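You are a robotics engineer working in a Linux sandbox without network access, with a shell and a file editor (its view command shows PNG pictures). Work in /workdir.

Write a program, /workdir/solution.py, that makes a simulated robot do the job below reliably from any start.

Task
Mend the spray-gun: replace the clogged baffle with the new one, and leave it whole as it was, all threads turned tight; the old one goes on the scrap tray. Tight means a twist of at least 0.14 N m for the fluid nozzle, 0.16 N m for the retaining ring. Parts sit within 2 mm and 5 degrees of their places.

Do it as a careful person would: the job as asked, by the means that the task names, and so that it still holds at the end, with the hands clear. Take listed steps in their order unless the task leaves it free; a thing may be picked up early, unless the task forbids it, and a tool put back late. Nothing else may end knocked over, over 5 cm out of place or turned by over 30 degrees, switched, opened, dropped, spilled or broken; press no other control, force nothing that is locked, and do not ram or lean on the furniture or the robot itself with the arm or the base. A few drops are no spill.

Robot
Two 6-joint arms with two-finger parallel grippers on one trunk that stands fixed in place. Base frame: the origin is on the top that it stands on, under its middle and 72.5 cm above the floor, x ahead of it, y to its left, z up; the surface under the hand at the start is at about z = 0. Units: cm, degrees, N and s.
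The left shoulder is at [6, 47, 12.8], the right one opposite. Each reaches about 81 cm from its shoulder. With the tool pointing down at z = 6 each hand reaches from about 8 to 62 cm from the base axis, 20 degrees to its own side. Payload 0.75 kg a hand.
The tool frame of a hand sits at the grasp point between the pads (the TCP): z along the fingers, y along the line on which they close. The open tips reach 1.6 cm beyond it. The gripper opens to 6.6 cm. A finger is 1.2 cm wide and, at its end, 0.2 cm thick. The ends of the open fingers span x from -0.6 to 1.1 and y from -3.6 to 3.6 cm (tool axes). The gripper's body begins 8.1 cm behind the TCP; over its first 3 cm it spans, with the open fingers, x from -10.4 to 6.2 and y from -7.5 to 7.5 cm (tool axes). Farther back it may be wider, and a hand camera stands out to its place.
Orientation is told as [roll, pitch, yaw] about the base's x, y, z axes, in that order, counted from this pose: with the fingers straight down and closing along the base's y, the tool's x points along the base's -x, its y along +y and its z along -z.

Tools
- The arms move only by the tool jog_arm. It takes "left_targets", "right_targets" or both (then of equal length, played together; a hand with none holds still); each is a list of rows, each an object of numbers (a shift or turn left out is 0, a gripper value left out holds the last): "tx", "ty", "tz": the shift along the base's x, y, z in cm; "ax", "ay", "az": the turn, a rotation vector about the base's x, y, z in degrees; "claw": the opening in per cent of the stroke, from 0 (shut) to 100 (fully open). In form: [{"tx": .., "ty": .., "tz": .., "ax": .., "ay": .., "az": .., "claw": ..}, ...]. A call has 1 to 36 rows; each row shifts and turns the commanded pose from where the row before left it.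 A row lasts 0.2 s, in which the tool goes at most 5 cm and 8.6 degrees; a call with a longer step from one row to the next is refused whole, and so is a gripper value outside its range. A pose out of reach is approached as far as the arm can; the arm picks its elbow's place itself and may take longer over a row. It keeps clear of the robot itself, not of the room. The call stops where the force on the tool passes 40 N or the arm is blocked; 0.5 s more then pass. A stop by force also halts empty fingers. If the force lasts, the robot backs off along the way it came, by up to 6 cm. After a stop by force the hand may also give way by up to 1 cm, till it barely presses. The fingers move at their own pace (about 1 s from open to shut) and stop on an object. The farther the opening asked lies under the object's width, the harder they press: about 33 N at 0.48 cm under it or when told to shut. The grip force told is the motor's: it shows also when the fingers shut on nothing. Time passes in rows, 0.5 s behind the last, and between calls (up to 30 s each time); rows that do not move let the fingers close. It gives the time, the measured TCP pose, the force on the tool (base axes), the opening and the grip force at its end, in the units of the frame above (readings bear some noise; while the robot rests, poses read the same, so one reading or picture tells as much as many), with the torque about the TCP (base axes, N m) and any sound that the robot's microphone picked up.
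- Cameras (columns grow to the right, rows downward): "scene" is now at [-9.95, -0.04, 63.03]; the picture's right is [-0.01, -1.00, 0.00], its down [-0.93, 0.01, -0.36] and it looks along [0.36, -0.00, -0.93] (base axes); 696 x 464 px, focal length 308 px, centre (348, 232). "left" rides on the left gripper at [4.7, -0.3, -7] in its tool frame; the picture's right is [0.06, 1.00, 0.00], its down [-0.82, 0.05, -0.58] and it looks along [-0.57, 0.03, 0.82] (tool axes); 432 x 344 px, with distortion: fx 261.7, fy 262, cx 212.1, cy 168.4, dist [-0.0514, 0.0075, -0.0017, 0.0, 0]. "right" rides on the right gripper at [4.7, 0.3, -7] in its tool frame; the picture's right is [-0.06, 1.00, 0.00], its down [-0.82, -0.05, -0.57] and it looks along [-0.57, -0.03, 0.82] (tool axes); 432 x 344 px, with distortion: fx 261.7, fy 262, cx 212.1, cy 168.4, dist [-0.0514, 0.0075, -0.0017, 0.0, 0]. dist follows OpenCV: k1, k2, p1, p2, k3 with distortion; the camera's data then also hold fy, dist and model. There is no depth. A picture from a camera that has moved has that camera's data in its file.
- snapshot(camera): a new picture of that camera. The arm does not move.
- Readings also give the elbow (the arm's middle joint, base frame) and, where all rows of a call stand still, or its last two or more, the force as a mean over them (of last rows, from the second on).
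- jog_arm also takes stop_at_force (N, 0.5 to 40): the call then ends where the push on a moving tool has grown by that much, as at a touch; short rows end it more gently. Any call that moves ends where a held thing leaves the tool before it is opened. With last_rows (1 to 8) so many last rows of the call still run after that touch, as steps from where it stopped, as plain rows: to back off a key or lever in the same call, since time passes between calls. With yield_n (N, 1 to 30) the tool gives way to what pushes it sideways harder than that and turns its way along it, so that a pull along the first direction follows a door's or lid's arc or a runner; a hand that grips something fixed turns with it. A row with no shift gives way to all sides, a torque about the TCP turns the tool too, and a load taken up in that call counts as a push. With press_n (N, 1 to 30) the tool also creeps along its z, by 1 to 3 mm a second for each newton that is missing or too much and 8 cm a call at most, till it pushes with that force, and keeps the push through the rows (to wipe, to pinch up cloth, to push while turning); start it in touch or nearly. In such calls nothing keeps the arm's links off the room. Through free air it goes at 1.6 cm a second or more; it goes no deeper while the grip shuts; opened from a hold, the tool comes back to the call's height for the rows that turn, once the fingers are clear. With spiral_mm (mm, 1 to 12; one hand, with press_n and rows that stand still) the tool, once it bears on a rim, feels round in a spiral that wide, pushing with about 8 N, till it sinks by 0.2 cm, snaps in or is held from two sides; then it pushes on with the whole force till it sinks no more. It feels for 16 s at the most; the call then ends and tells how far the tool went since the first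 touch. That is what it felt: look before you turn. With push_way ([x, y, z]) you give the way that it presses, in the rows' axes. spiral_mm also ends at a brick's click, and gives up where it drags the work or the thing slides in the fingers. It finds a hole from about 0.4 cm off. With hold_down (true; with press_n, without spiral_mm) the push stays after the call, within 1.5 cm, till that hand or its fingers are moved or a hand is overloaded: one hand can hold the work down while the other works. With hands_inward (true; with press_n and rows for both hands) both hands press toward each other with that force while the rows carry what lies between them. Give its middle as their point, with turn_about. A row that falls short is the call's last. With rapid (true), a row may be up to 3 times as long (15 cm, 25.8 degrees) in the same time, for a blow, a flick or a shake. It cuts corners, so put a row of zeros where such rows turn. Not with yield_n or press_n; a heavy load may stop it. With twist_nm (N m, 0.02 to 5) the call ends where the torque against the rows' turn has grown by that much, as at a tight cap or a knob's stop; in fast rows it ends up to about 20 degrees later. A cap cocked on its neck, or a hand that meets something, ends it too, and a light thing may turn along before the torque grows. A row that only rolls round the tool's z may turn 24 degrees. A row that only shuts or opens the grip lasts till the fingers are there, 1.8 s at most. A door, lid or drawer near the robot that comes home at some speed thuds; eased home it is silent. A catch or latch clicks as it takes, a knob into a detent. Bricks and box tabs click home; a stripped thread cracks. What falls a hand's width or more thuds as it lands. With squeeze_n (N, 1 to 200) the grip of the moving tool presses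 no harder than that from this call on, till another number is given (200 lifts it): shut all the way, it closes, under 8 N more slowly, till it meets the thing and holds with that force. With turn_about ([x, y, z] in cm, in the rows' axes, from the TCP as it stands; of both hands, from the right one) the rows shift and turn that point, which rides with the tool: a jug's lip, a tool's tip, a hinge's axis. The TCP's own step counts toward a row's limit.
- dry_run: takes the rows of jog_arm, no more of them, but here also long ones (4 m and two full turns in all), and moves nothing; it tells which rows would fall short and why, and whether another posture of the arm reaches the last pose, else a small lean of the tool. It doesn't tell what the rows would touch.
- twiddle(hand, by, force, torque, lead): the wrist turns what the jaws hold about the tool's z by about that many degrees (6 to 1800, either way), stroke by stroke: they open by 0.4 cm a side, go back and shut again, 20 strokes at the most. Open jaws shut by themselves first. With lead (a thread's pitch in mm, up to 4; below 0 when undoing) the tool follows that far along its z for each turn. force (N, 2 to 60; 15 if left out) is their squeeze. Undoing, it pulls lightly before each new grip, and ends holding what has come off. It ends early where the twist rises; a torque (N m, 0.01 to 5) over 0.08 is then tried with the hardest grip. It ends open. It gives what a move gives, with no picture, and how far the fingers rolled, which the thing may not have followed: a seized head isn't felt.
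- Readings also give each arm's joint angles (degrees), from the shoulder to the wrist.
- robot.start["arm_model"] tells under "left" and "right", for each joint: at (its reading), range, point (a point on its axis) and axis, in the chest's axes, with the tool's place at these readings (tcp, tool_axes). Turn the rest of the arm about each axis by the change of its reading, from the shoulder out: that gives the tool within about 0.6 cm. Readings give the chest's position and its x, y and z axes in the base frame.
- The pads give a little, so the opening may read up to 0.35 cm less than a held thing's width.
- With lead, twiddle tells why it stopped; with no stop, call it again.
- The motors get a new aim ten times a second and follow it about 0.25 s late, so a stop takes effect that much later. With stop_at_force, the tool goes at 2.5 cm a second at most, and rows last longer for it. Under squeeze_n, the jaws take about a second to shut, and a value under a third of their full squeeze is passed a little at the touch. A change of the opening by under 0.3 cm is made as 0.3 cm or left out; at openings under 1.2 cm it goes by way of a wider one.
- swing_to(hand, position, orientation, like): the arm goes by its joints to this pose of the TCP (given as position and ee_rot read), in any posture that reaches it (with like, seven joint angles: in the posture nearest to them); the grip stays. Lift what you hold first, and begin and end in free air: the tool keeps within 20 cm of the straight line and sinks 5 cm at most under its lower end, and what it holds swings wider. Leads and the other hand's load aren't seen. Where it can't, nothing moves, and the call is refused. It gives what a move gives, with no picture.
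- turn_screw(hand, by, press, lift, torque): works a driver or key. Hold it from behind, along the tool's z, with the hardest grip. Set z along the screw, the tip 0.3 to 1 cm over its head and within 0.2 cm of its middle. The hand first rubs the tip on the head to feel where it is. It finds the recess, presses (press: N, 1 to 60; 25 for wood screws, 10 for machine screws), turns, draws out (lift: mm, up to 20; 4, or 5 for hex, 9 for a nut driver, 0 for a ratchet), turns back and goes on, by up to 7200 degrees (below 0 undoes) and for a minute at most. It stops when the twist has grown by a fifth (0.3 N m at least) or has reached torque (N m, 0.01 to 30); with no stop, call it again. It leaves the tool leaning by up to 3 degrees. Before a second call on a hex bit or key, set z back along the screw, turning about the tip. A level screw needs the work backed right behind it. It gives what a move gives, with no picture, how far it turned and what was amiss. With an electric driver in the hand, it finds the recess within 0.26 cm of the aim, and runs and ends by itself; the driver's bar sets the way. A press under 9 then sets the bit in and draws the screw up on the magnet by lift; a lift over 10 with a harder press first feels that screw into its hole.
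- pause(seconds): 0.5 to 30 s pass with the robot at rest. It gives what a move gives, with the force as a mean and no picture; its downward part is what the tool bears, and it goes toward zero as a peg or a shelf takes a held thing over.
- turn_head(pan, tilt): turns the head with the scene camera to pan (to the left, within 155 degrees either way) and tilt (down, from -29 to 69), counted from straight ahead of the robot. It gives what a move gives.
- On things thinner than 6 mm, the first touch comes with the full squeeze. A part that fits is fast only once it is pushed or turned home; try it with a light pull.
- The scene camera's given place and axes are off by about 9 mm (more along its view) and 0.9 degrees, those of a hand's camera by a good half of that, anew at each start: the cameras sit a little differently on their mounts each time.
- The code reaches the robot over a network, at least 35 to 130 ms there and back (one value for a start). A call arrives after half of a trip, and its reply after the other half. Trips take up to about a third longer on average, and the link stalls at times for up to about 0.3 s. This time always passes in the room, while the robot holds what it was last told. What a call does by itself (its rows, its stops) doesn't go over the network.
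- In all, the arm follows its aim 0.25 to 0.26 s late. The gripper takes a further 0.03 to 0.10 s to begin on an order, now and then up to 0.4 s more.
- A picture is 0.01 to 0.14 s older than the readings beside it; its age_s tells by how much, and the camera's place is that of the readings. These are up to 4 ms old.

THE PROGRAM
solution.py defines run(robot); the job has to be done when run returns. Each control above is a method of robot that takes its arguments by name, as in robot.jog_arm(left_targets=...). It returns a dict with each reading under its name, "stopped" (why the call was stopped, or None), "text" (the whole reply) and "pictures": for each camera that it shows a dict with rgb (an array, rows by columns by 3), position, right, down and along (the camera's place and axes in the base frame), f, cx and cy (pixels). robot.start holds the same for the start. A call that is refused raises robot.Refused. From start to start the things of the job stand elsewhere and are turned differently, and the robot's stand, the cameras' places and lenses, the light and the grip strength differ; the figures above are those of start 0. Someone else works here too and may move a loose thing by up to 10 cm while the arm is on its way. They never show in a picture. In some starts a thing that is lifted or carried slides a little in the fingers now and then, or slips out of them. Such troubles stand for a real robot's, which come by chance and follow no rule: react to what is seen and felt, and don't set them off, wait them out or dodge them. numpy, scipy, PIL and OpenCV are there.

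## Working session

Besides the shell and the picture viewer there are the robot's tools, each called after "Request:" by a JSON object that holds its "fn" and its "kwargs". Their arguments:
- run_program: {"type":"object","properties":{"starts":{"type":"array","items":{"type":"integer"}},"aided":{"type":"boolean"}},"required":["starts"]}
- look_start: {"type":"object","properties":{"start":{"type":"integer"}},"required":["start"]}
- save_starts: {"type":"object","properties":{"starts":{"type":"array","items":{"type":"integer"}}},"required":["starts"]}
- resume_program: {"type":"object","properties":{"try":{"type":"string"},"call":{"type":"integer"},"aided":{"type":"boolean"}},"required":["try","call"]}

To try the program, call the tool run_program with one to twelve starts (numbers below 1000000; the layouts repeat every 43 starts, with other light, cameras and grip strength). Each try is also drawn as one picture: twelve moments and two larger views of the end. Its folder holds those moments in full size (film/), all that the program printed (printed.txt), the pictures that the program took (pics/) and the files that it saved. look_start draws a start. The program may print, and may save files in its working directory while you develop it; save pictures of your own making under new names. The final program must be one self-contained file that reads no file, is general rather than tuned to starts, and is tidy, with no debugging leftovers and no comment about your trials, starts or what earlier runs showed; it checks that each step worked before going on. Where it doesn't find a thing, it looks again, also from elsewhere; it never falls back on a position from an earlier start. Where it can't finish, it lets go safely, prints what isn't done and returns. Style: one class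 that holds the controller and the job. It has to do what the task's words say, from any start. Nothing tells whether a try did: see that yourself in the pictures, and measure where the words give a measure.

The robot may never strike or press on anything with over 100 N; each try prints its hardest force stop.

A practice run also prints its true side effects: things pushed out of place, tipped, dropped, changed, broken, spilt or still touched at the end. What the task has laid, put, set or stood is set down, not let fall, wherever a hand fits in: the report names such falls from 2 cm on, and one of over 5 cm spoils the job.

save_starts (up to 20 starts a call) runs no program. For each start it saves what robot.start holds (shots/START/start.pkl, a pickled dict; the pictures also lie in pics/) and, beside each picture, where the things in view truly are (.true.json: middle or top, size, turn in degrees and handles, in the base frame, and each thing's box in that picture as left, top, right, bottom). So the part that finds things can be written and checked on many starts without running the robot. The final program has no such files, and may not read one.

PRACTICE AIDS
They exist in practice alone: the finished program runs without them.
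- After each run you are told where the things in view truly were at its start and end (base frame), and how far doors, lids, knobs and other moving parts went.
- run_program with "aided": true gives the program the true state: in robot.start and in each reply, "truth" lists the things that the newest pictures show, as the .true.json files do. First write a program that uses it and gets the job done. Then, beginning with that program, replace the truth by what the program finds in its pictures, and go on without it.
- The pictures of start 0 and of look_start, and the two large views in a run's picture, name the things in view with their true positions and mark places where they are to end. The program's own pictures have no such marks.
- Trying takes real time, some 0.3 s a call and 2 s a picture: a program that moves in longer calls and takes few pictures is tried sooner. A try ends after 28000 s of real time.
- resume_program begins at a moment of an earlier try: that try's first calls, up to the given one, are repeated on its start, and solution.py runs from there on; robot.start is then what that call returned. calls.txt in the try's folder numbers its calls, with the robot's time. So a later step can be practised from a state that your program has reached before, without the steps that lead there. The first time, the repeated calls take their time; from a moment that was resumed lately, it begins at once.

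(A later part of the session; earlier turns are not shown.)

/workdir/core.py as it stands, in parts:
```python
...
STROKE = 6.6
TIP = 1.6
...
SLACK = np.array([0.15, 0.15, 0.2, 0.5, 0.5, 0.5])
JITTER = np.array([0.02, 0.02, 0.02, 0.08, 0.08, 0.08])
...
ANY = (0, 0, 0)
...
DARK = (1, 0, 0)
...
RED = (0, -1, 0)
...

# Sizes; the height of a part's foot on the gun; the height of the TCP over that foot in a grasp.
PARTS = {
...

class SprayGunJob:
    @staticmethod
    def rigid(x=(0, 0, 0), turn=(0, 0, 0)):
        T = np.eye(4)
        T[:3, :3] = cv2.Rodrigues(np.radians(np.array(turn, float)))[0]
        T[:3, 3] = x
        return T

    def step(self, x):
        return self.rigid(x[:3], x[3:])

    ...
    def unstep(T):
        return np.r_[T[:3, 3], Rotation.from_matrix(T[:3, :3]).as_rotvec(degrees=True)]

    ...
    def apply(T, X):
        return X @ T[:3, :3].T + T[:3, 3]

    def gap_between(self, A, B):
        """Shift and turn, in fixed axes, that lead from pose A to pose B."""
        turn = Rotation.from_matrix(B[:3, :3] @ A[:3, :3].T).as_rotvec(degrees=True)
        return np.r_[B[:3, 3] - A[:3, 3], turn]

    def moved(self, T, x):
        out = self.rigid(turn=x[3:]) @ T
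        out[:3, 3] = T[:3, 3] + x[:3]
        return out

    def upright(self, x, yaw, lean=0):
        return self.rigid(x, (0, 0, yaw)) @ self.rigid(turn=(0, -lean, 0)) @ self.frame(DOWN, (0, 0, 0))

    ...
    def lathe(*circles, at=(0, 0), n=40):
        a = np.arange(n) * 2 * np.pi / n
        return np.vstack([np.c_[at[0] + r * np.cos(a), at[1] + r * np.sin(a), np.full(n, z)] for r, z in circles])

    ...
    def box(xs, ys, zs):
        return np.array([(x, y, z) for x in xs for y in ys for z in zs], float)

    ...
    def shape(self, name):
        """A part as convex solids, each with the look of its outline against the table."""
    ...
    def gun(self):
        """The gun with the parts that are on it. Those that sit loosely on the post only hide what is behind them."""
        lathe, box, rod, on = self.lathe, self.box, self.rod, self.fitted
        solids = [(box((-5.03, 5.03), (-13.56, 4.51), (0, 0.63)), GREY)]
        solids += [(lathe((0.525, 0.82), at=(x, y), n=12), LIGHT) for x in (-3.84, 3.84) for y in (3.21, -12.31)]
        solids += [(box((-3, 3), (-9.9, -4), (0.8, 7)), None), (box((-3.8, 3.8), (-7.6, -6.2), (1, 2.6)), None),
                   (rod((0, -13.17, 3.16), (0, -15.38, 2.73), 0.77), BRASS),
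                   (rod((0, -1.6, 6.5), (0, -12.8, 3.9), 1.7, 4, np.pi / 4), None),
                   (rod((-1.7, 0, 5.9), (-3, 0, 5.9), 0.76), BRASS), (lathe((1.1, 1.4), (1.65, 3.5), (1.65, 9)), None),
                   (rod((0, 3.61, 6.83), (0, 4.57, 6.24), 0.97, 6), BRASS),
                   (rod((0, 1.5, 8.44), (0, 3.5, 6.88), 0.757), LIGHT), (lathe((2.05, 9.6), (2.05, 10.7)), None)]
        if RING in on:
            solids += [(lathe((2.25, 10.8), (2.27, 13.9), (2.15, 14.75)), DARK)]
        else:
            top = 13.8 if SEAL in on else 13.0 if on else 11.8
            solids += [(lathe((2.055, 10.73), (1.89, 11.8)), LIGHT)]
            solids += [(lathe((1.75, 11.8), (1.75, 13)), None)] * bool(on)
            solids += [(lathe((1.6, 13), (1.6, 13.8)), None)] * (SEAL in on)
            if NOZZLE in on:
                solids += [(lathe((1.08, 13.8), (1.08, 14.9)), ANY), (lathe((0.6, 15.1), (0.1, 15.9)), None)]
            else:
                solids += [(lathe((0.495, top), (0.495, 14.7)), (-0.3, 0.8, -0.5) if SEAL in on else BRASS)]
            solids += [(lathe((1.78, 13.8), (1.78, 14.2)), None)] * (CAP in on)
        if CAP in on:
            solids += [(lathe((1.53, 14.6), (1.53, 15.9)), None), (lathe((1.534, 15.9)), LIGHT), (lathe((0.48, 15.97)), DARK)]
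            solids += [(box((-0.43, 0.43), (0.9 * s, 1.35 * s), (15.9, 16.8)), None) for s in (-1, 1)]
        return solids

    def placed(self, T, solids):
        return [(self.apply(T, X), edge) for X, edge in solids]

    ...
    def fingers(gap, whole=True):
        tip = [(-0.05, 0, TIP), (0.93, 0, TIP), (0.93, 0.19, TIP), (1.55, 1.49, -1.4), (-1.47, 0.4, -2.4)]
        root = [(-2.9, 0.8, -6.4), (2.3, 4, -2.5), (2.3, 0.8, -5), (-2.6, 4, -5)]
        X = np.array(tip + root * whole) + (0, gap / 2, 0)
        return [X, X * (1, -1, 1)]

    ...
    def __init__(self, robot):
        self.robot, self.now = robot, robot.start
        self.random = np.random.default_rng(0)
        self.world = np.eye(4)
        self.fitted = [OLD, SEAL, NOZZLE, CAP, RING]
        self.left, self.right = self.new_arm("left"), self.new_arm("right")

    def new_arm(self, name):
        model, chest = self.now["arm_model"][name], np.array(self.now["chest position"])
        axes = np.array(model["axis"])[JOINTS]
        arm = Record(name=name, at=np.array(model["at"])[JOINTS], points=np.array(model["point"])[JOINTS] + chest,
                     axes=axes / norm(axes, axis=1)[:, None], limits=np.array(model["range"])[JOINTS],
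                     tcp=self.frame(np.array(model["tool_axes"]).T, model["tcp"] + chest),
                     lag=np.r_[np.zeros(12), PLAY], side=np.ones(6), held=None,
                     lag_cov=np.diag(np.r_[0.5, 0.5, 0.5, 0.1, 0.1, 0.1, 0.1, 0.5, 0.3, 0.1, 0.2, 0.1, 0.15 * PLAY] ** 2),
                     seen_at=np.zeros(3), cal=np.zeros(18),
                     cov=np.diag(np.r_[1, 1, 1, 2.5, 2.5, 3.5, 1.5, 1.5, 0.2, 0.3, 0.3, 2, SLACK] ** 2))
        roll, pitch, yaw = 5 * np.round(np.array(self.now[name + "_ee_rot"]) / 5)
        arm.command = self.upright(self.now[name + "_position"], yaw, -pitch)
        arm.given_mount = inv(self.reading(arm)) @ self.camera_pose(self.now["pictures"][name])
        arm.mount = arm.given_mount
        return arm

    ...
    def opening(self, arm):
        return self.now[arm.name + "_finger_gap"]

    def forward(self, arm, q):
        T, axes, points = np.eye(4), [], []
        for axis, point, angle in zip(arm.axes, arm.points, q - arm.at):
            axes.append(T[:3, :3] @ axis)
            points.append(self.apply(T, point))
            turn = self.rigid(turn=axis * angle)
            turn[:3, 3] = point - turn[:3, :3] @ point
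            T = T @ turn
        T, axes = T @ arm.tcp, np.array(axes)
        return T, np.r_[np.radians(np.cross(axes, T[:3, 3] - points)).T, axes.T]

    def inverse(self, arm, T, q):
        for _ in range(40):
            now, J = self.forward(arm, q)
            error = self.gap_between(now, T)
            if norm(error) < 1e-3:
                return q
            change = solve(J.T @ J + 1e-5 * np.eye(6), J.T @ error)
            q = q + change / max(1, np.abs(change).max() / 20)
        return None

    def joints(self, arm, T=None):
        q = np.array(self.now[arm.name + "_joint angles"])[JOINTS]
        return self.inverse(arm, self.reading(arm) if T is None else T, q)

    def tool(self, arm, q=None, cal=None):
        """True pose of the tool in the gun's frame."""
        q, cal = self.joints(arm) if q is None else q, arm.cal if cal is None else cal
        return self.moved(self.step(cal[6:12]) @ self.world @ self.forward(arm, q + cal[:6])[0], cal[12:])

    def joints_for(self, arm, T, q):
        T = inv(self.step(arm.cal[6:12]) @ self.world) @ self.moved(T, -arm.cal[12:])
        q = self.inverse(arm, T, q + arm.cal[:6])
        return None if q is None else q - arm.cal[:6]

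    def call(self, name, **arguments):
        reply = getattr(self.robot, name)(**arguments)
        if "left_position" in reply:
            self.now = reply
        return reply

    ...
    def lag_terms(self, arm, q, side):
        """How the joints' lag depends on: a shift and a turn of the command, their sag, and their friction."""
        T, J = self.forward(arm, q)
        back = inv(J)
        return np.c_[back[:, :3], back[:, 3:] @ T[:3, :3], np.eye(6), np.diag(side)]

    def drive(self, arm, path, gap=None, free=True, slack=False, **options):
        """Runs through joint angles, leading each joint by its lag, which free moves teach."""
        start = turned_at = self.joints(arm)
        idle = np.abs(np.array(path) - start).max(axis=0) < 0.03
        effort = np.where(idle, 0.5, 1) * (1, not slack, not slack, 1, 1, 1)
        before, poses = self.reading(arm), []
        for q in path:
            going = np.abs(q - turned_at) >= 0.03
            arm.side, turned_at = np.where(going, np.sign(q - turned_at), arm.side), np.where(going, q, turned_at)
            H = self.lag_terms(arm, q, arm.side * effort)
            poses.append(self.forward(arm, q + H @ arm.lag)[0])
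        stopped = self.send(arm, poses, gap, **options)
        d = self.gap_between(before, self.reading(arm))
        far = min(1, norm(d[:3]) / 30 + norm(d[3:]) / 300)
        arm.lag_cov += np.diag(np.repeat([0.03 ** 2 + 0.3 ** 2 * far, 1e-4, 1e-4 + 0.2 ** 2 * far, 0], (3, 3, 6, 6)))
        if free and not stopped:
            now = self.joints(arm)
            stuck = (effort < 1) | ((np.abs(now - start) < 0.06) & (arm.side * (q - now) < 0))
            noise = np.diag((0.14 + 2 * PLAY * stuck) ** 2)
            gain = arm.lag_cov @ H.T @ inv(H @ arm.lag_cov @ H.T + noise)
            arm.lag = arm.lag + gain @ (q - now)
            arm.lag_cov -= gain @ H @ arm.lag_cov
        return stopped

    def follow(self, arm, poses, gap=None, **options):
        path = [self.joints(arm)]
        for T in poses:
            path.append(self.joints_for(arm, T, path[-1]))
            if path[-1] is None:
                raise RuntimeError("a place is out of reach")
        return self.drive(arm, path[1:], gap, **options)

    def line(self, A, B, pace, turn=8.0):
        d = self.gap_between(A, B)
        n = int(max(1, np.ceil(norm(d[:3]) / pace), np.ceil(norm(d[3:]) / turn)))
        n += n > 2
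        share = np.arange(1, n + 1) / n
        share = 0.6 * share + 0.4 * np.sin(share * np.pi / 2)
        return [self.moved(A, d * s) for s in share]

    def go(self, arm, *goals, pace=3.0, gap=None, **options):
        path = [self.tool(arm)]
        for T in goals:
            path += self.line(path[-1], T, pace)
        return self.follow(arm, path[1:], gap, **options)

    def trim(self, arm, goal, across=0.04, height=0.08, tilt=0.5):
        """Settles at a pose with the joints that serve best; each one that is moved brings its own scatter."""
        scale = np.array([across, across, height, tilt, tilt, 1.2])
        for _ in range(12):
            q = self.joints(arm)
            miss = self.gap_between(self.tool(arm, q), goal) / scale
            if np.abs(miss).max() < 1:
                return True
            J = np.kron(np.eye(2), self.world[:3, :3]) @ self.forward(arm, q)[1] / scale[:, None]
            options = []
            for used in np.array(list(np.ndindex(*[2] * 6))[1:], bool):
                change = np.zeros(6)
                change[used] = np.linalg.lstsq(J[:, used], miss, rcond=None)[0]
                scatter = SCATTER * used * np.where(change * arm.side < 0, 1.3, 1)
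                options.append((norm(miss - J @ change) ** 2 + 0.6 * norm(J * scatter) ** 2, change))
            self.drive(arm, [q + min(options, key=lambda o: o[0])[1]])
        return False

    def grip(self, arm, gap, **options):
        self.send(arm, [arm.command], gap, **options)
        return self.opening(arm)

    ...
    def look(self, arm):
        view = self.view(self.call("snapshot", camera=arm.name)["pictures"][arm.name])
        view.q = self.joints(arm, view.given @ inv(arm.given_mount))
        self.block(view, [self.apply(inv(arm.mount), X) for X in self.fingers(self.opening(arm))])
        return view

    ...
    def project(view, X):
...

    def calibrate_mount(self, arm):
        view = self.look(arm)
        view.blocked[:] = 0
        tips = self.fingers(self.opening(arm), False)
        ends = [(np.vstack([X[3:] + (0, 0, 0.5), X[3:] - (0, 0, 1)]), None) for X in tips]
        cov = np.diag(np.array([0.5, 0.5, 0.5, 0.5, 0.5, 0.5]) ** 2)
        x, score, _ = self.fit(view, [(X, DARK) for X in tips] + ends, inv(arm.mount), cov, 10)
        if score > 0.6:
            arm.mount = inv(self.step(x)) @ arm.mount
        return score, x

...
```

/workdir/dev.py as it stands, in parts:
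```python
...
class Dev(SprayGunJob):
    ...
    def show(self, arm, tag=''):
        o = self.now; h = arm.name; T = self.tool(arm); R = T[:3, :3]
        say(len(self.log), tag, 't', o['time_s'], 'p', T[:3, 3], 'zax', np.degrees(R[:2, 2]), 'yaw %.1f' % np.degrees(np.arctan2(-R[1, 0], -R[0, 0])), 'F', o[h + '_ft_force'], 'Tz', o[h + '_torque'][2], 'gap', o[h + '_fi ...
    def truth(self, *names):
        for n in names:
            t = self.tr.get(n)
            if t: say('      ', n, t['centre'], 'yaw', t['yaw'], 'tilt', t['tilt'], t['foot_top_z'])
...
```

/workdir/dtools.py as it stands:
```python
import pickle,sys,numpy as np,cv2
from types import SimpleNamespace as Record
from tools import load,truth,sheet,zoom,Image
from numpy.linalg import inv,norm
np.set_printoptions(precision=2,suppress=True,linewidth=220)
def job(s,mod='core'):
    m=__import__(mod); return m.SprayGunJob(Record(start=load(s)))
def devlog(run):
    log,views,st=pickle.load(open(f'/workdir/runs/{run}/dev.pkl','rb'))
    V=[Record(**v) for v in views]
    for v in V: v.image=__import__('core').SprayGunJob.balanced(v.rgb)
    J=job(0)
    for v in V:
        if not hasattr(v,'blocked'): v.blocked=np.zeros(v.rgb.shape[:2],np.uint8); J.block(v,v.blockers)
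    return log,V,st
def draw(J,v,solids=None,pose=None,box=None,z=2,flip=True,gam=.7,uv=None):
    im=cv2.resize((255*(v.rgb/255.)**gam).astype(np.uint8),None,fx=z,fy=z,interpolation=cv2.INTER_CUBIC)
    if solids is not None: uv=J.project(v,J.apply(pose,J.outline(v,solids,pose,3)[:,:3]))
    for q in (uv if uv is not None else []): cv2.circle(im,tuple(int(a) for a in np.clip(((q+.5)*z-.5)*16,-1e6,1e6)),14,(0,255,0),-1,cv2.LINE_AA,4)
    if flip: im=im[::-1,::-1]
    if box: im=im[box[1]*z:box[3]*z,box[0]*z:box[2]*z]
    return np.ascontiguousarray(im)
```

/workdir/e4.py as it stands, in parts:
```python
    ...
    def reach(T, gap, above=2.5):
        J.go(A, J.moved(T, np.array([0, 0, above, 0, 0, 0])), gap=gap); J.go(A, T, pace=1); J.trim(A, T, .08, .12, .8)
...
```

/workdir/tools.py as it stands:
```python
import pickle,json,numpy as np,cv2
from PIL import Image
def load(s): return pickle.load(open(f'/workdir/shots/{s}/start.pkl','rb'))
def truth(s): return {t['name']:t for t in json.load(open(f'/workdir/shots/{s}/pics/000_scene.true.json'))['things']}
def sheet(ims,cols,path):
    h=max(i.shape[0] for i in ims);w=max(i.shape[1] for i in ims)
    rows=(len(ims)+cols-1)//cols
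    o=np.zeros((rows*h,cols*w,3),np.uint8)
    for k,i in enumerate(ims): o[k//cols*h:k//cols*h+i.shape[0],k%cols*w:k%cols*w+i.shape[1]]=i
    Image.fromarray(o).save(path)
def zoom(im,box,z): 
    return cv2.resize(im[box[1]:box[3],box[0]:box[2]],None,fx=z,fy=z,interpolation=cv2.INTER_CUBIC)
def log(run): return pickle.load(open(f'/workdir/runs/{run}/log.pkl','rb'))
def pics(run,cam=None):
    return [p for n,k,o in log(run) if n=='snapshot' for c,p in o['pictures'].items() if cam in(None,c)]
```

```bash
cd /workdir && cp core.py core_v3.py && python3 - <<'E'
s=open('core.py').read()
a=s.index('# Sizes; the height');b=s.index('class SprayGunJob')
s=s[:a]+'''# seat, entry: the height of a part's foot when it is home, and where it first meets the gun.
# grasp: the height of the TCP over that foot. colour: lightness, and redness and yellowness for each lightness.
PARTS = {
    "retaining ring": Record(width=4.75, height=3.9, seat=10.8, entry=15.0, grasp=2.5, colour=(0.48, 0.08, 0.03),
                             pitch=0.2, tight=0.16),
    "air cap": Record(width=3.06, height=3.0, seat=13.8, entry=15.3, grasp=2.45, colour=(0.65, 0.04, 0.04), pitch=0),
    "fluid nozzle": Record(width=2.16, height=2.1, seat=13.8, entry=14.7, grasp=1.95, colour=(0.7, 0.33, 0.65),
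                           pitch=0.13, tight=0.14),
    "seal ring": Record(width=3.1, height=0.8, seat=13.0, entry=14.7, grasp=1.82, colour=(0.67, 0.92, 0.46), pitch=0),
    "clogged baffle": Record(width=3.4, height=1.2, seat=11.8, entry=14.7, grasp=1.9, colour=(0.48, -0.1, -0.3), pitch=0),
    "new baffle": Record(width=3.4, height=1.2, seat=11.8, entry=14.7, grasp=1.9, colour=(0.9, 0.05, 0.04), pitch=0),
}
RING, CAP, NOZZLE, SEAL, OLD, NEW = PARTS
TABLE = np.stack(np.meshgrid(np.arange(-15, 62, 0.25), np.arange(-50, 55, 0.25), [0.0], indexing="ij"), -1)[:, :, 0]
OVERHEAD = 21.5


'''+s[b:]
# gun: loose parts give edges until the old baffle is off
s=s.replace('''            solids += [(lathe((1.75, 11.8), (1.75, 13)), None)] * bool(on)
            solids += [(lathe((1.6, 13), (1.6, 13.8)), None)] * (SEAL in on)
''','''            solids += [(lathe((1.71, 11.8), (1.71, 13)), ANY if OLD in on else None)] * bool(on)
            solids += [(lathe((1.56, 13), (1.56, 13.8)), RED if OLD in on else None)] * (SEAL in on)
''').replace("Those that sit loosely on the post only hide what is behind them.","What has been put back loosely only hides what is behind it.")
s=s.replace('''        self.fitted = [OLD, SEAL, NOZZLE, CAP, RING]
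''','''        self.gun_place, self.scene_error = np.eye(4), np.eye(4)
        self.fitted, self.lying = [OLD, SEAL, NOZZLE, CAP, RING], {}
        self.tray, self.leaflet = None, None
''')
s=s.replace("side=np.ones(6), held=None,","side=np.ones(6), held=None, hold=np.eye(4),\n                     hand=1 if name == \"left\" else -1,")
s=s.replace('''        T, axes = T @ arm.tcp, np.array(axes)
        return T, np.r_[np.radians(np.cross(axes, T[:3, 3] - points)).T, axes.T]
''','''        T, axes = T @ arm.tcp, np.array(axes)
        return T, np.r_[np.radians(np.cross(axes, T[:3, 3] - points)).T, axes.T], points
''').replace("now, J = self.forward(arm, q)","now, J, _ = self.forward(arm, q)").replace("T, J = self.forward(arm, q)","T, J, _ = self.forward(arm, q)")
a=s.index('    def joints_for(');b=s.index('    def call(')
s=s[:a]+'''    def joints_for(self, arm, poses):
        """Joint angles that lead from where the arm is through these true poses, or None."""
        path = [self.joints(arm) + arm.cal[:6]]
        for T in poses:
            path.append(self.inverse(arm, inv(self.step(arm.cal[6:12]) @ self.world) @ self.moved(T, -arm.cal[12:]), path[-1]))
            if path[-1] is None:
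                return None
        path = np.array(path[1:]) - arm.cal[:6]
        spare = np.minimum(path - arm.limits[:, 0], arm.limits[:, 1] - path)
        return path if spare.min() > 1 and spare[:, 2].min() > 16 else None

'''+s[b:]
a=s.index('    def follow(');b=s.index('    def trim(')
s=s[:a]+'''    def follow(self, arm, poses, gap=None, **options):
        path = self.joints_for(arm, poses)
        if path is None:
            raise RuntimeError("a place is out of reach")
        return self.drive(arm, path, gap, **options)

    @staticmethod
    def yaw_of(T, middle=0):
        return (np.degrees(np.arctan2(-T[0, 1], T[1, 1])) - middle + 180) % 360 - 180 + middle

    def route(self, arm, goals, pace=3.0):
        """Straight lines from the tool through the goals, easing into each; the wrist turns within its range."""
        poses = [self.tool(arm)]
        for B in goals:
            A = poses[-1]
            swing = self.yaw_of(B, -65 * arm.hand) - self.yaw_of(A, -65 * arm.hand)
            d = self.gap_between(self.moved(A, np.r_[0, 0, 0, 0, 0, swing]), B)
            d[3:] = self.rigid(turn=(0, 0, -swing))[:3, :3] @ d[3:]
            n = int(max(1, np.ceil(norm(d[:3]) / pace), np.ceil(np.hypot(norm(d[3:]), swing) / 7)))
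            share = np.linspace(0, 1, n + 1 + (n > 2))[1:]
            for s in 0.6 * share + 0.4 * np.sin(share * np.pi / 2):
                poses.append(self.moved(self.moved(A, d * s), np.r_[0, 0, 0, 0, 0, swing * s]))
        return poses[1:]

    def go(self, arm, *goals, pace=3.0, gap=None, **options):
        return self.follow(arm, self.route(arm, goals, pace), gap, **options)

'''+s[b:]
s=s.replace('''        if free and not stopped:
            now''','''        if stopped and not options.keys() & {"stop_at_force", "twist_nm"}:
            raise RuntimeError("the arm was stopped: %s" % stopped)
        if free and not stopped:
            now''')
s=s.replace('''        self.block(view, [self.apply(inv(arm.mount), X) for X in self.fingers(self.opening(arm))])
''','''        view.pose = self.tool(arm, view.q) @ arm.mount
        self.block(view, [self.apply(inv(arm.mount), X) for X in self.fingers(self.opening(arm))])
''')
a=s.index('    def calibrate_mount(')
s=s[:a]
open('core.py','w').write(s)
E
cat > job.py <<'E'
    def calibrate_mount(self, arm):
        """Finds how the camera sits on the hand from the fingertips in its picture."""
        view = self.look(arm)
        view.blocked[:] = 0
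        tips = self.fingers(self.opening(arm), False)
        ends = [(np.vstack([X[3:] + (0, 0, 0.5), X[3:] - (0, 0, 1)]), None) for X in tips]
        x, score, _ = self.fit(view, [(X, DARK) for X in tips] + ends, inv(arm.given_mount), np.eye(6) * 0.5 ** 2, 10)
        if score > 0.8:
            arm.mount = inv(self.step(x)) @ arm.given_mount
        return score > 0.8

    def sight(self, arm, view, least=0.4):
        """Finds the gun in a hand's picture and improves that arm's calibration by it."""
        def pose_at(cal):
            return inv(self.tool(arm, view.q, cal) @ arm.mount) @ self.gun_place

        here = self.tool(arm, view.q)[:3, 3]
        keep = np.r_[np.ones(12), np.full(6, np.exp(-(norm(here - arm.seen_at) / 25) ** 1.5))]
        arm.cal, arm.seen_at = arm.cal * keep, here
        arm.cov = arm.cov * np.outer(keep, keep) + np.diag((1 - keep ** 2) * np.r_[np.zeros(12), SLACK ** 2])
        pose = pose_at(arm.cal)
        H = np.array([self.unstep(inv(pose) @ pose_at(arm.cal + 0.01 * e)) / 0.01 for e in np.eye(18)]).T
        cov = H @ arm.cov @ H.T + H[:, 12:] @ np.diag(JITTER ** 2) @ H[:, 12:].T
        x, score, information = self.fit(view, self.gun(), pose, cov, 12 if np.trace(cov[:3, :3]) > 1 else 3)
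        if score < least:
            return False
        gain = arm.cov @ H.T @ inv(cov)
        arm.cal = arm.cal + gain @ x
        arm.cov = arm.cov - gain @ (cov - inv(inv(cov) + information / 2)) @ gain.T
        view.pose = self.tool(arm, view.q) @ arm.mount
        return True

    def measure(self, view, solids, place, spread, count=5):
        """The pose of a thing that is known to about this spread along and about its own axes, and how well it fits."""
        x, score, _ = self.fit(view, solids, inv(view.pose) @ place, np.diag(np.square(spread, dtype=float)), count)
        return place @ self.step(x), score

    def check_hold(self, arm):
        """Takes a picture and measures in it how the held part sits between the fingers."""
        view, solids = self.look(arm), self.shape(arm.held)
        self.check_grip(arm)
        axes = np.kron(np.eye(2), arm.hold[:3, :3])
        pose, results = inv(arm.mount) @ arm.hold, []
        for doubt, spread in ((0, (0.15, 0.04, 0.12, 0.5, 0.8, 8)), (0.08, (0.4, 0.08, 0.4, 1, 7, 12))):
            x, score, _ = self.fit(view, solids, pose, axes.T @ np.diag(np.square(spread)) @ axes, 3)
            results.append((score - doubt, x))
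        score, x = max(results, key=lambda r: r[0])
        if score > 0.4:
            arm.hold = arm.hold @ self.step(x)
        self.block(view, [X for X, _ in self.placed(inv(arm.mount) @ arm.hold, solids)], 7)
        return view

    def check_grip(self, arm):
        if not -0.45 < self.opening(arm) - PARTS[arm.held].width < 0.15:
            raise RuntimeError("the %s isn't between the fingers" % arm.held)

    # the table
    def plan(self, view, z):
        """The picture's colours as seen from above on the level z; zero where it doesn't show that level."""
        X = self.apply(inv(view.pose) @ self.world, TABLE + (0, 0, z))
        at = self.project(view, X).astype(np.float32)
        image = cv2.remap(view.image, at, None, cv2.INTER_LINEAR)
        image[..., 1:] /= image[..., :1] + 0.02
        return image * (cv2.remap(1 - view.blocked, at, None, cv2.INTER_NEAREST) * (X[..., 2] > 1))[..., None]

    def patches(self, mask, least):
        """The points of each patch of a plan that covers so many square centimetres, the largest first."""
        count, labels, sizes, _ = cv2.connectedComponentsWithStats(mask.astype(np.uint8))
        order = sorted(range(1, count), key=lambda i: -sizes[i, 4])
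        return [self.apply(self.world, TABLE[labels == i]) for i in order if sizes[i, 4] > 16 * least]

    def scene(self):
        view = self.view(self.call("snapshot", camera="scene")["pictures"]["scene"])
        view.pose = self.world @ view.given @ self.scene_error
        for arm in (self.left, self.right):
            T, _, points = self.forward(arm, self.joints(arm))
            cube = self.box(*[(-4, 4)] * 3)
            links = [np.vstack([points[i] + cube, points[j] + cube]) for i, j in ((0, 2), (2, 4))]
            links += [self.apply(T, X) for X in self.fingers(STROKE) + [self.box((-7, 7), (-8, 8), (-7, -21))]]
            self.block(view, [self.apply(inv(view.given), X) for X in links])
        return view

    def find_gun(self, view):
        """Puts the origin of all places under the gun's axis. Its handle is the purple thing."""
        top, found = self.plan(view, 7), []
        for X in self.patches((top[..., 1] > 0.15) & (top[..., 1] < 0.6) & (top[..., 2] < -0.15), 5)[:4]:
            along = np.linalg.svd(X - X.mean(axis=0), full_matrices=False)[2][0]
            for way in (along, -along):
                guess = self.rigid(X.mean(axis=0) + 7 * way, (0, 0, np.degrees(np.arctan2(-way[0], way[1]))))
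                found.append(self.measure(view, self.gun(), guess, (1, 1.5, 0.7, 0.7, 0.7, 5), 8))
        place, score = max(found, key=lambda f: f[1], default=(None, 0))
        if score < 0.45:
            return False
        eye, foot = view.pose[:3, 3], place[:3, 3]
        self.world = self.rigid(-(eye + (foot - eye) * eye[2] / (eye[2] - foot[2])))
        self.gun_place = self.rigid(turn=(0, 0, self.yaw_of(place)))
        view.pose = self.gun_place @ inv(place) @ view.pose
        self.scene_error = inv(self.world @ view.given) @ view.pose
        return True

    def find_leaflet(self, view):
        """Its foot is the straight front edge of the large pale patch."""
        top = self.plan(view, 0)
        pale = (top[..., 0] > 0.68) & (top[..., 1] + top[..., 2] < 0.27)
        for X in self.patches(cv2.morphologyEx(pale.astype(np.uint8), cv2.MORPH_OPEN, np.ones((3, 3))), 150)[:1]:
            options = []
            for yaw in range(-50, 51):
                Y = self.apply(self.rigid(turn=(0, 0, -yaw)), X)
                front = np.sort(Y[:, 0])[30]
                foot = Y[np.abs(Y[:, 0] - front - 0.4) < 0.6, 1]
                options.append((len(foot), yaw, front, np.percentile(foot, (1, 99)).mean()))
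            _, yaw, front, middle = max(options)
            self.leaflet = self.rigid(turn=(0, 0, yaw)) @ self.rigid((front, middle, 0))

    def find_tray(self, view):
        top, found = self.plan(view, 1.5), []
        solids = [(np.vstack([self.box((-6.5, 6.5), (-5, 5), (2.8,)), self.box((-6.2, 6.2), (-4.7, 4.7), (0,))]), RED)]
        for X in self.patches((top[..., 1] > 0.6) & (top[..., 2] < 0.3), 25)[:1]:
            centre, _, yaw = cv2.minAreaRect(X[:, :2].astype(np.float32))
            found = [self.measure(view, solids, self.rigid((*centre, 0), (0, 0, yaw + turn)), (1.5, 1.5, 0.2, 0.5, 0.5, 6))
                     for turn in (0, 90)]
        place, score = max(found, key=lambda f: f[1], default=(None, 0))
        if score > 0.5:
            self.tray = place
        return score > 0.5

    def hide_fixtures(self, view):
        solids = [X for X, _ in self.placed(self.gun_place, self.gun()[5:])]
        if self.leaflet is not None:
            solids.append(self.apply(self.leaflet, np.array([(z / 2, y, z) for y in (-21, 21) for z in (0, 26.5)])))
        for X in solids:
            X = self.apply(inv(view.pose), X)
            if X[:, 2].min() > 1:
                self.block(view, [X], 2)

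    def locate(self, view, name):
        """Where a part stands on the table, or None. Patches of its colour and size are tried against its shape."""
        part, found = PARTS[name], []
        top = self.plan(view, min(part.height, 0.4 * part.height + 0.6))
        like = np.exp(-0.5 * np.square((top - part.colour) / (0.16, 0.1, 0.13)).sum(axis=2))
        size = int(part.width * 3)
        inside = cv2.blur(like, (size, size))
        stands_out = inside - cv2.blur(like, (3 * size, 3 * size))
        X = self.apply(self.world, TABLE)
        for _ in range(4):
            peak = np.unravel_index(stands_out.argmax(), like.shape)
            if stands_out[peak] < 0.12:
                break
            stands_out[norm(X - X[peak], axis=2) < part.width] = 0
            for yaw in (0, 45, 90, 135) if name == CAP else (0,):
                guess = self.rigid(X[peak], (0, 0, yaw))
                place, score = self.measure(view, self.shape(name), guess, (0.5, 0.5, 0.25, 0.6, 0.6, 14), 3)
                found.append((score + 0.5 * inside[peak], place))
        score, place = max(found, key=lambda f: f[0], default=(0, None))
        return self.rigid(place[:3, 3], (0, 0, self.yaw_of(place))) if score > 0.7 else None

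    def survey(self):
        """Looks from the head where the loose things are now, and tells which of them it saw."""
        view, seen = self.scene(), []
        self.hide_fixtures(view)
        self.find_tray(view)
        for name in PARTS:
            place = None if name in self.fitted + [self.left.held, self.right.held] else self.locate(view, name)
            if place is not None:
                seen.append(name)
                if name not in self.lying or norm((place - self.lying[name])[:2, 3]) > 1.5:
                    place[2, 3] = 0
                    self.lying[name] = place
        return seen

    # room to move
    def hand_points(self, gap):
        X, share = self.fingers(gap)[0], np.linspace(0, 1, 4)[:, None, None]
        finger = (X[[0, 1, 2, 3, 3, 4, 4]] * share + X[[4, 3, 3, 6, 7, 5, 8]] * (1 - share)).reshape(-1, 3)
        body = self.box(np.linspace(-10.4, 6.2, 8), np.linspace(-7.5, 7.5, 7), (-8.1, -13))
        return np.vstack([finger, finger * (1, -1, 1), body, self.box((3.5, 6.5), (-2.2, 0, 2.2), (-6.2,))])

    def room(self, X, but=None):
        """For each set of points, about how far it keeps from all that stands on the table."""
        def post(foot, radius, top):
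            return np.maximum(norm(X[..., :2] - foot[:2], axis=-1) - radius, X[..., 2] - top)

        def block(place, low, high):
            Y = self.apply(inv(place), X)
            return np.maximum(low - Y, Y - high).max(axis=-1)

        trunk = self.world[:3, 3]
        gaps = [post(np.zeros(3), 2.4, 17), post(trunk, 2.2, 70), post(trunk, 4.7, 3),
                post(trunk + self.left.points[0], 12, 15), post(trunk + self.right.points[0], 12, 15),
                block(self.gun_place, (-3.1, 0, 5), (1.2, 5.1, 9)), block(self.gun_place, (-3.8, -15.5, 0), (3.8, 0, 8.8)),
                block(self.gun_place, (-5, -13.6, -9), (5, 4.5, 0.7))]
        gaps += [post(place[:3, 3], PARTS[name].width / 2, PARTS[name].height)
                 for name, place in self.lying.items() if name != but]
        if self.tray is not None:
            gaps.append(block(self.tray, (-6.5, -5, -9), (6.5, 5, 2.8)))
        if self.leaflet is not None:
            gaps.append(block(self.leaflet @ self.rigid(turn=(0, 25, 0)), (0, -22, -30), (30, 22, 30)))
        return np.min(gaps, axis=0).min(axis=-1)

    def raised(self, T, by=0.0, least=-99.0):
        return self.moved(T, np.r_[0, 0, max(by, least - T[2, 3]), 0, 0, 0])

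    def way_to(self, arm, goal):
        """The lowest way to a pose that keeps clear of things and is within reach."""
        X, here = self.hand_points(max(self.opening(arm), 5)), self.tool(arm)
        if arm.held:
            X = np.vstack([X, self.apply(arm.hold, self.shape(arm.held)[0][0][::4])])
        ways = []
        for first, last in ((0, 0), (10, 10), (OVERHEAD, 0), (0, OVERHEAD), (OVERHEAD, OVERHEAD), (27, 27)):
            poses = self.route(arm, [self.raised(here, least=first), self.raised(goal, least=last), goal])
            room = self.room(np.array([self.apply(T, X) for T in [here] + poses]))
            if self.joints_for(arm, poses) is not None:
                ways.append((min(0, room.min() + 0.3 - min(3, room[0], room[-1])), -len(ways), poses))
                if ways[-1][0] == 0:
                    break
        return max(ways)[2] if ways and max(ways)[0] > -1 else None

    def travel(self, arm, goal, gap=None):
        poses = self.way_to(arm, goal)
        if poses is None:
            raise RuntimeError("there is no clear way")
        self.follow(arm, poses, gap)

    def retire(self, arm):
        self.travel(arm, self.world @ self.upright((25, 44 * arm.hand, 30), 0))

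    def grasp(self, name, foot, yaw, lean=0):
        """The tool's pose with the part in the middle of the pads and the fingertips just over its foot."""
        sin, cos = np.sin(np.radians(lean)), np.cos(np.radians(lean))
        shift = 0.22 * cos - 1.2 * sin, 0, PARTS[name].grasp + TIP * (cos - 1) + max(1.1 * sin, -0.6 * sin)
        return self.rigid(foot, (0, 0, yaw)) @ self.upright(shift, 0, lean)

    def best_grasp(self, arm, name, foot):
        """The yaw and lean of a grasp on the table with room round it, as near to the usual one as may be."""
        X, options = self.hand_points(PARTS[name].width + 1.8), []
        for lean in (0, 15, -15, 30):
            for turn in range(-135, 166, 15):
                yaw = arm.hand * (turn - 90)
                T = self.grasp(name, foot, yaw, lean)
                room = self.room(np.array([self.apply(self.raised(T, z), X) for z in (0, 3, 6, 9)]), name).min()
                if room > -0.2:
                    options.append((4 * max(0, 1.8 - room) + abs(turn) / 90 + abs(lean) / 8, yaw, lean))
        for _, yaw, lean in sorted(options):
            T = self.grasp(name, foot, yaw, lean)
            if self.joints_for(arm, self.route(arm, [self.raised(T, 9), T], 8)) is not None:
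                return yaw, lean
        return None

    def free_spot(self, name):
        """The place nearest to the gun where the left hand has room to set a part down."""
        spots = np.array([(x, y, 0) for x in range(-24, 21) for y in range(6, 34)], float)
        X = np.vstack([self.apply(self.grasp(name, (0, 0, 0), -90), self.hand_points(STROKE)), self.lathe((3, 0), n=8)])
        from_shoulder = norm((spots - self.apply(self.world, self.left.points[0]))[:, :2], axis=1)
        cost = 10 * np.maximum(0, 2.5 - self.room(spots[:, None] + X)) + norm(spots, axis=1)
        return spots[np.argmin(cost + 3 * np.maximum(0, 24 - from_shoulder) + 3 * np.maximum(0, from_shoulder - 48))]

    # handling
    def push(self, arm):
        return self.now[arm.name + "_ft_force"][2]

    def lower(self, arm, goal, step=0.2):
        """Sinks by small steps towards a pose; tells whether something bore the tool on the way."""
        z = self.tool(arm)[2, 3]
        while z > goal[2, 3] + 0.01:
            z = max(goal[2, 3], z - step)
            self.follow(arm, [self.raised(goal, z - goal[2, 3])], free=False)
            short = self.tool(arm)[2, 3] - z
            if self.push(arm) > 16 or short > 0.15 and self.push(arm) > 8 or short > 0.6:
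                return True
        return False

    def close_on(self, arm, name, place):
        arm.held, arm.hold = name, inv(self.tool(arm)) @ place
        self.grip(arm, 0)
        arm.hold[1, 3] = 0
        self.check_grip(arm)

    def let_go(self, arm):
        self.follow(arm, [self.tool(arm)], free=False, slack=True)
        gap, arm.held = PARTS[arm.held].width + 1.4, None
        self.grip(arm, gap)

    def sink_to(self, arm, T):
        if self.go(arm, T, pace=0.6, stop_at_force=18):
            raise RuntimeError("the fingers met something")

    def spot(self, arm, name):
        """Looks for a part from the hand; tells how far it is from where it was thought to be."""
        view = self.look(arm)
        self.hide_fixtures(view)
        place = self.locate(view, name)
        if place is None:
            raise RuntimeError("the %s isn't in view" % name)
        before, self.lying[name] = self.lying[name], place
        return norm((place - before)[:2, 3])

    def pick_up(self, arm, name):
        for _ in range(5):
            way = self.best_grasp(arm, name, self.lying[name][:3, 3])
            if way is None:
                raise RuntimeError("the %s can't be reached" % name)

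            def pose(z):
                return self.raised(self.grasp(name, self.lying[name][:3, 3], *way), z)

            self.travel(arm, pose(8), min(STROKE, PARTS[name].width + 1.8))
            if self.spot(arm, name) > 2:
                continue
            self.go(arm, pose(PARTS[name].height + 0.8), pace=1.5)
            if self.spot(arm, name) > 1:
                continue
            self.sink_to(arm, pose(0.15))
            if self.spot(arm, name) > 0.8:
                self.go(arm, self.raised(self.tool(arm), 6))
                continue
            self.trim(arm, pose(0), 0.08, 0.1, 0.7)
            self.close_on(arm, name, self.lying[name])
            del self.lying[name]
            self.go(arm, self.raised(self.tool(arm), 5), pace=1)
            self.check_hold(arm)
            return
        raise RuntimeError("the %s doesn't stay in its place" % name)

    def carrying(self, arm, foot, yaw):
        """The tool's pose at this yaw that has the held part upright on a point."""
        T = self.rigid(foot) @ inv(arm.hold)
        return self.rigid(foot, (0, 0, yaw - self.yaw_of(T))) @ inv(arm.hold)

    def set_down(self, arm, foot, yaw):
        name = arm.held
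        self.check_hold(arm)
        self.go(arm, self.carrying(arm, foot + (0, 0, 2), yaw), pace=1.5)
        self.check_hold(arm)
        self.sink_to(arm, self.carrying(arm, foot + (0, 0, 0.7), yaw))
        self.lower(arm, self.carrying(arm, foot - (0, 0, 1), yaw))
        self.check_grip(arm)
        place = self.tool(arm) @ arm.hold
        self.let_go(arm)
        self.lying[name] = self.rigid(place[:3, 3], (0, 0, self.yaw_of(place)))
        self.go(arm, self.raised(self.tool(arm), 7), pace=1.5)
        self.spot(arm, name)

    def park(self, arm):
        self.survey()
        foot = self.free_spot(arm.held)
        self.travel(arm, self.carrying(arm, foot + (0, 0, 6), -90))
        self.set_down(arm, foot, -90)

    # work on the gun
    def calibrate(self, arm, stations):
        for x, yaw, lean in stations:
            self.travel(arm, self.upright(x, yaw, lean))
            if not self.sight(arm, self.look(arm), 0.48):
                raise RuntimeError("the gun isn't where it was seen")

    def reach_for(self, arm, name, z, yaw, lean=0):
        def pose(by):
            return self.raised(self.grasp(name, (0, 0, z), yaw, lean), by)

        self.travel(arm, self.raised(pose(0), least=20), PARTS[name].width + 1.5)
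        self.sight(arm, self.look(arm))
        self.go(arm, pose(2.2), pace=1.5)
        self.sight(arm, self.look(arm))
        self.sink_to(arm, pose(0.15))
        self.trim(arm, pose(0), 0.08, 0.1, 0.7)
        self.close_on(arm, name, self.rigid((0, 0, z)) @ self.gun_place)

    def take_hold_again(self, arm, z, yaw):
        name = arm.held
        self.let_go(arm)
        start = self.yaw_of(self.tool(arm))
        self.follow(arm, [self.grasp(name, (0, 0, z), y) for y in np.linspace(start, yaw, int(abs(yaw - start) / 8) + 2)[1:]])
        self.trim(arm, self.grasp(name, (0, 0, z), yaw), 0.1, 0.12, 1)
        self.close_on(arm, name, self.rigid((0, 0, z)))

    def turn(self, arm, z, start, end, pace=7.5, **options):
        """Turns the held part about the gun's axis, following its thread."""
        yaws = np.linspace(start, end, int(np.ceil(abs(end - start) / pace)) + 1)[1:]
        poses = [self.grasp(arm.held, (0, 0, z + (y - start) / 360 * PARTS[arm.held].pitch), y) for y in yaws]
        stopped = self.follow(arm, poses, free=False, slack=True, **options)
        self.check_grip(arm)
        return stopped

    def comes_free(self, arm):
        start = self.tool(arm)
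        for rise in np.arange(0.2, 1.3, 0.2):
            self.follow(arm, [self.raised(start, rise)], free=False)
            risen = self.tool(arm)[2, 3] - start[2, 3]
            if self.push(arm) < -12:
                break
            if risen > 0.5:
                return True
        self.follow(arm, [start], free=False, slack=True)
        return False

    def take_off(self, arm, name, yaw=-90, lean=0):
        part = PARTS[name]
        self.reach_for(arm, name, part.seat, -100 if part.pitch else yaw, lean)
        for stroke in range(14 if part.pitch else 0):
            z = part.seat + min(stroke, 6) * part.pitch / 2
            if stroke:
                self.take_hold_again(arm, z, -100)
            self.turn(arm, z, -100, 80)
            if stroke >= 5 and self.comes_free(arm):
                break
        T = self.tool(arm)
        self.go(arm, self.raised(T, part.entry + 0.6 - (T @ arm.hold)[2, 3]), pace=0.4, free=False)
        self.fitted.remove(name)
        self.go(arm, self.raised(self.tool(arm), least=OVERHEAD), pace=1)
        self.check_hold(arm)

    def scrap(self):
        arm = self.right
        self.retire(self.left)
        self.calibrate(arm, [((0, -15, 26), 80, 5), ((0, -10, 22), 80, 15)])
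        lean = next(a for a in (10, 18, 26, 34) if self.joints_for(arm, self.route(arm, [self.upright((0, 1, 23), 80, a)])) is not None)
        self.calibrate(arm, [((0, -5, 21), 80, lean)])
        self.take_off(arm, OLD, 80, lean)
        self.survey()
        yaw = 60
        self.travel(arm, self.carrying(arm, self.tray[:3, 3] + (0, 0, 10), yaw))
        self.find_tray(self.check_hold(arm))
        self.set_down(arm, self.tray[:3, 3] + (0, 0, 0.3), yaw)
        self.retire(arm)

    def aim(self, arm, z, aside=(0, 0)):
        """The tool's pose that has the held part on the gun's axis, turned as it belongs."""
        T = self.carrying(arm, (*aside, z), -90)
        period = {CAP: 180, NEW: 45}.get(arm.held)
        off = (self.yaw_of(self.gun_place) - self.yaw_of(T @ arm.hold) + 10) % period - 10 if period else 0
        return self.carrying(arm, (*aside, z), off - 90)

    def put_on(self, arm):
        name, part = arm.held, PARTS[arm.held]
        rest = part.seat + 3 * part.pitch
        self.travel(arm, self.raised(self.aim(arm, 0), least=OVERHEAD))
        self.sight(arm, self.check_hold(arm))
        self.go(arm, self.aim(arm, 17.3 if name == RING else part.entry + 1.5), pace=1.5)
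        self.sight(arm, self.check_hold(arm))
        if name == RING:
            self.trim(arm, self.aim(arm, 17.1), 0.1, 0.15, 0.7)
        self.sink_to(arm, self.aim(arm, part.entry + 0.4))
        self.sight(arm, self.check_hold(arm))
        for attempt in range(14):
            aside = 0.022 * np.sqrt(2 * attempt) * np.array([np.cos(2.4 * attempt), np.sin(2.4 * attempt)])
            self.trim(arm, self.aim(arm, part.entry + 0.18, aside), 0.03, 0.08, 0.6)
            self.dip(arm, 0.4)
            self.lower(arm, self.aim(arm, rest - 0.6, (self.tool(arm) @ arm.hold)[:2, 3]))
            z = (self.tool(arm) @ arm.hold)[2, 3]
            if z < rest + 0.22:
                return z
            self.go(arm, self.aim(arm, part.entry + 0.35), pace=0.4, free=False)
            self.sight(arm, self.check_hold(arm))
        raise RuntimeError("the %s doesn't go on" % name)

    def dip(self, arm, by):
        """Sinks by the shoulder alone, which at the gun's height adds no sideways drift."""
        q = self.joints(arm)
        q[1] -= by / self.forward(arm, q)[1][2, 1]
        self.drive(arm, [q], free=False)

    def begin(self):
        for arm in (self.left, self.right):
            self.go(arm, self.upright((25, 44 * arm.hand, 32), 0), gap=STROKE)
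        self.call("turn_head", pan=0, tilt=69)
        view = self.scene()
        if not self.find_gun(view):
            raise RuntimeError("the gun wasn't found")
        self.find_leaflet(view)
        self.survey()
        for arm in (self.left, self.right):
            self.calibrate_mount(arm)
        self.calibrate(self.left, [((0, 9, 27), -90, 0), ((0, 4, 22.5), -90, 0), ((-4, 0, 23), 0, 0), ((0, -3, 21.5), 80, 0),
                                   ((0, 2, 20.5), -90, 0)])
E
cat > t5.py <<'E'
from dtools import *
import time
open('full.py','w').write(open('core.py').read()+open('job.py').read())
import full
from full import *
for s in range(20):
    st=load(s);R=Record(start=st,snapshot=lambda camera:{'pictures':st['pictures']});J=SprayGunJob(R);t=truth(s);t0=time.time()
    sc=[];f=J.fit
    def fit(*a,**k):
        r=f(*a,**k);sc.append(round(float(r[1]),2));return r
    J.fit=fit
    v=J.scene();ok=J.find_gun(v);g=np.array(t['air cap']['centre'])*(1,1,0);s1=list(sc);sc.clear()
    J.find_leaflet(v);seen=J.survey()
    e=lambda P,n:(P[:2,3]-(np.array(t[n]['centre'])-g)[:2]) if P is not None else None
    L=t['leaflet'];a=np.radians(L['yaw']+90);lf=np.array(L['centre'][:2])-9.65*np.array([np.cos(a),np.sin(a)])-g[:2]
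    print(s,ok,sorted(s1)[::-1][:3],'gun',(J.world[:3,3]+g)[:2],'%.1f'%J.yaw_of(J.gun_place),'new',e(J.lying.get(NEW),NEW),'tray',e(J.tray,'scrap tray'),'%.0f'%((J.yaw_of(J.tray)-t['scrap tray']['yaw']+90)%180-90),sc,'leaf',J.leaflet[:2,3]-lf,'%.0f'%(J.yaw_of(J.leaflet)-L['yaw']-90),J.best_grasp(J.left,NEW,J.lying[NEW][:3,3]),end=' ')
    for n in(RING,CAP,NOZZLE,SEAL): J.lying[n]=J.rigid(J.free_spot(n)); print(J.lying[n][:2,3].astype(int),end='')
    print(' %.0fs'%(time.time()-t0))
E
python3 t5.py
```

```text
0 True [0.87, 0.52] gun [0.04 0.8 ] -0.2 new [-0.13  0.1 ] tray [-0.03 -0.14] 0 [0.74, 0.41, 0.91, 0.14, 0.16, 0.2] leaf [0.32 0.07] 0 (-165, 0) [-14   8][ 8 19][-14  16][-14  16] 2s
1 True [0.85, 0.51] gun [ 0.36 -0.46] -0.2 new [ 0.03 -0.1 ] tray [-0.06 -0.09] -0 [0.72, 0.39, 0.92, 0.15, 0.11, 0.06] leaf [0.29 0.04] -1 (-150, 15) [-14  11][ 0 19][-11  19][10 20] 2s
2 True [0.84, 0.51] gun [-0.02 -0.32] 0.6 new [-0.26  0.09] tray [ 0.05 -0.19] 1 [0.39, 0.75, 0.92, 0.09, 0.17, 0.23] leaf [0.39 0.38] 0 (-120, -15) [-14   6][-14  14][ 9 19][ 9 19] 3s
3 True [0.84, 0.45] gun [-0.64 -1.07] 0.8 new [-0.13  0.23] tray [ 0.34 -0.12] 1 [0.42, 0.86, 0.93, 0.08, 0.25] leaf [0.48 0.35] 1 (-120, 15) [-14   6][-14  14][11 16][13  6] 2s
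4 True [0.88, 0.54] gun [1.14 1.41] -0.2 new [-0.07  0.1 ] tray [-0.23 -0.2 ] 0 [0.42, 0.82, 0.79, 0.25, 0.12] leaf [ 0.07 -0.19] 0 (-75, 15) [14  6][-16   8][12 14][ 0 19] 2s
5 True [0.84, 0.5] gun [ 0.25 -0.24] -0.4 new [-0.85  0.28] tray [-0.35 -0.03] -1 [0.42, 0.82, 0.34, 0.09, 0.25, 0.09] leaf [ 0.18 -0.14] 0 (-75, 0) [-14   7][-14  15][ 8 18][ 8 18] 2s
6 True [0.87, 0.49] gun [ 1.39 -0.18] 0.4 new [-0.28 -0.08] tray [ 0.17 -0.06] 1 [0.89, 0.41, 0.86, 0.33, 0.2, 0.14] leaf [0.26 0.12] 0 (-15, 0) [-14   9][-8 19][ 2 22][12 23] 2s
7 True [0.85, 0.5] gun [-0.19  0.21] 0.4 new [-0.22  0.28] tray [ 0.24 -0.2 ] 1 [0.84, 0.4, 0.95, 0.1, 0.11, 0.12] leaf [0.34 0.4 ] 0 (-60, -15) [-14   7][-14  15][ 7 18][ 7 18] 3s
8 True [0.84, 0.51] gun [-0.81 -0.28] 0.2 new [-0.15  0.02] tray [ 0.09 -0.34] 1 [0.89, 0.43, 0.93, 0.27] leaf [0.33 0.14] 0 (-180, -15) [-14   9][-17  16][-1 14][ 0 14] 2s
9 True [0.85, 0.46] gun [-0.93  0.15] -0.1 new [0.13 0.11] tray [-0.07 -0.24] -0 [0.44, 0.89, 0.93, 0.14, 0.25, 0.13] leaf [0.47 0.04] 0 (-90, 0) [14  6][-14   7][-13  14][ 8 19] 2s
10 True [0.88, 0.53] gun [ 0.14 -1.41] 0.7 new [-0.21 -0.11] tray [ 0.25 -0.15] 1 [0.9, 0.41, 0.91, 0.11, 0.12, 0.24] leaf [0.19 0.46] 1 (-180, 0) [-14  12][12 14][ 1 19][ 9 21] 2s
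11 True [0.89, 0.55] gun [-1.23  0.53] -0.2 new [0.04 0.07] tray [-0.38  0.11] -1 [0.9, 0.44, 0.95] leaf [ 0.49 -0.11] 0 (-180, -15) [14  6][-14  10][12 14][ 0 19] 1s
12 True [0.89, 0.51] gun [-0.06  0.44] -0.6 new [ 0.05 -0.01] tray [-0.3 -0.2] -0 [0.45, 0.86, 0.75] leaf [ 0.55 -0.13] 0 (-15, 0) [-14   6][14  6][12 13][-4 19] 2s
13 True [0.86, 0.52] gun [-0.45 -0.03] -0.3 new [0.04 0.09] tray [-0.31  0.03] -1 [0.43, 0.9, 0.7, 0.14, 0.24, 0.11] leaf [0.17 0.06] -1 (-90, 15) [-14  12][-3 19][ 8 19][ 1 25] 2s
14 True [0.88, 0.56] gun [-0.04  0.15] -0.2 new [-0.09  0.2 ] tray [-0.15 -0.15] 0 [0.41, 0.85, 0.8, 0.12, 0.08, 0.07] leaf [0.31 0.04] 1 (-90, 0) [14  6][-14  12][12 14][ 0 19] 3s
15 True [0.88, 0.55] gun [-1.05 -1.39] 0.6 new [-0.29  0.19] tray [0.28 0.03] 1 [0.92, 0.44, 0.7] leaf [0.36 0.59] 0 (-90, 0) [-14  10][-3 19][-17  17][-3 19] 2s
16 True [0.77, 0.49] gun [0.65 0.11] 0.2 new [-0.19  0.01] tray [-0.06 -0.15] 0 [0.42, 0.87, 0.49, 0.08, 0.03, 0.04] leaf [0.07 0.17] 1 (-90, 0) [-14  12][12 14][-10  19][11 21] 2s
17 True [0.9, 0.55] gun [1.18 0.51] -0.6 new [0.09 0.12] tray [-0.31 -0.09] -0 [0.88, 0.41, 0.95, 0.12, 0.31, 0.05] leaf [ 0.11 -0.42] 0 (-90, 0) [12 13][-14  12][-8 19][13  6] 3s
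18 True [0.88, 0.59] gun [ 0.44 -0.16] 0.4 new [-0.04  0.17] tray [ 0.1  -0.09] 1 [0.43, 0.93, 0.86, 0.01, 0.11] leaf [0.22 0.56] 0 (30, -15) [-14   6][ 0 19][12 15][-14  14] 2s
19 True [0.83, 0.48] gun [0.42 0.06] 0.1 new [-0.08  0.09] tray [ 0.01 -0.17] -0 [0.4, 0.86, 0.88, 0.14, 0.08, 0.07] leaf [0.17 0.13] 0 (-90, 15) [-14   7][-14  15][-23  17][-24   9] 2s
```

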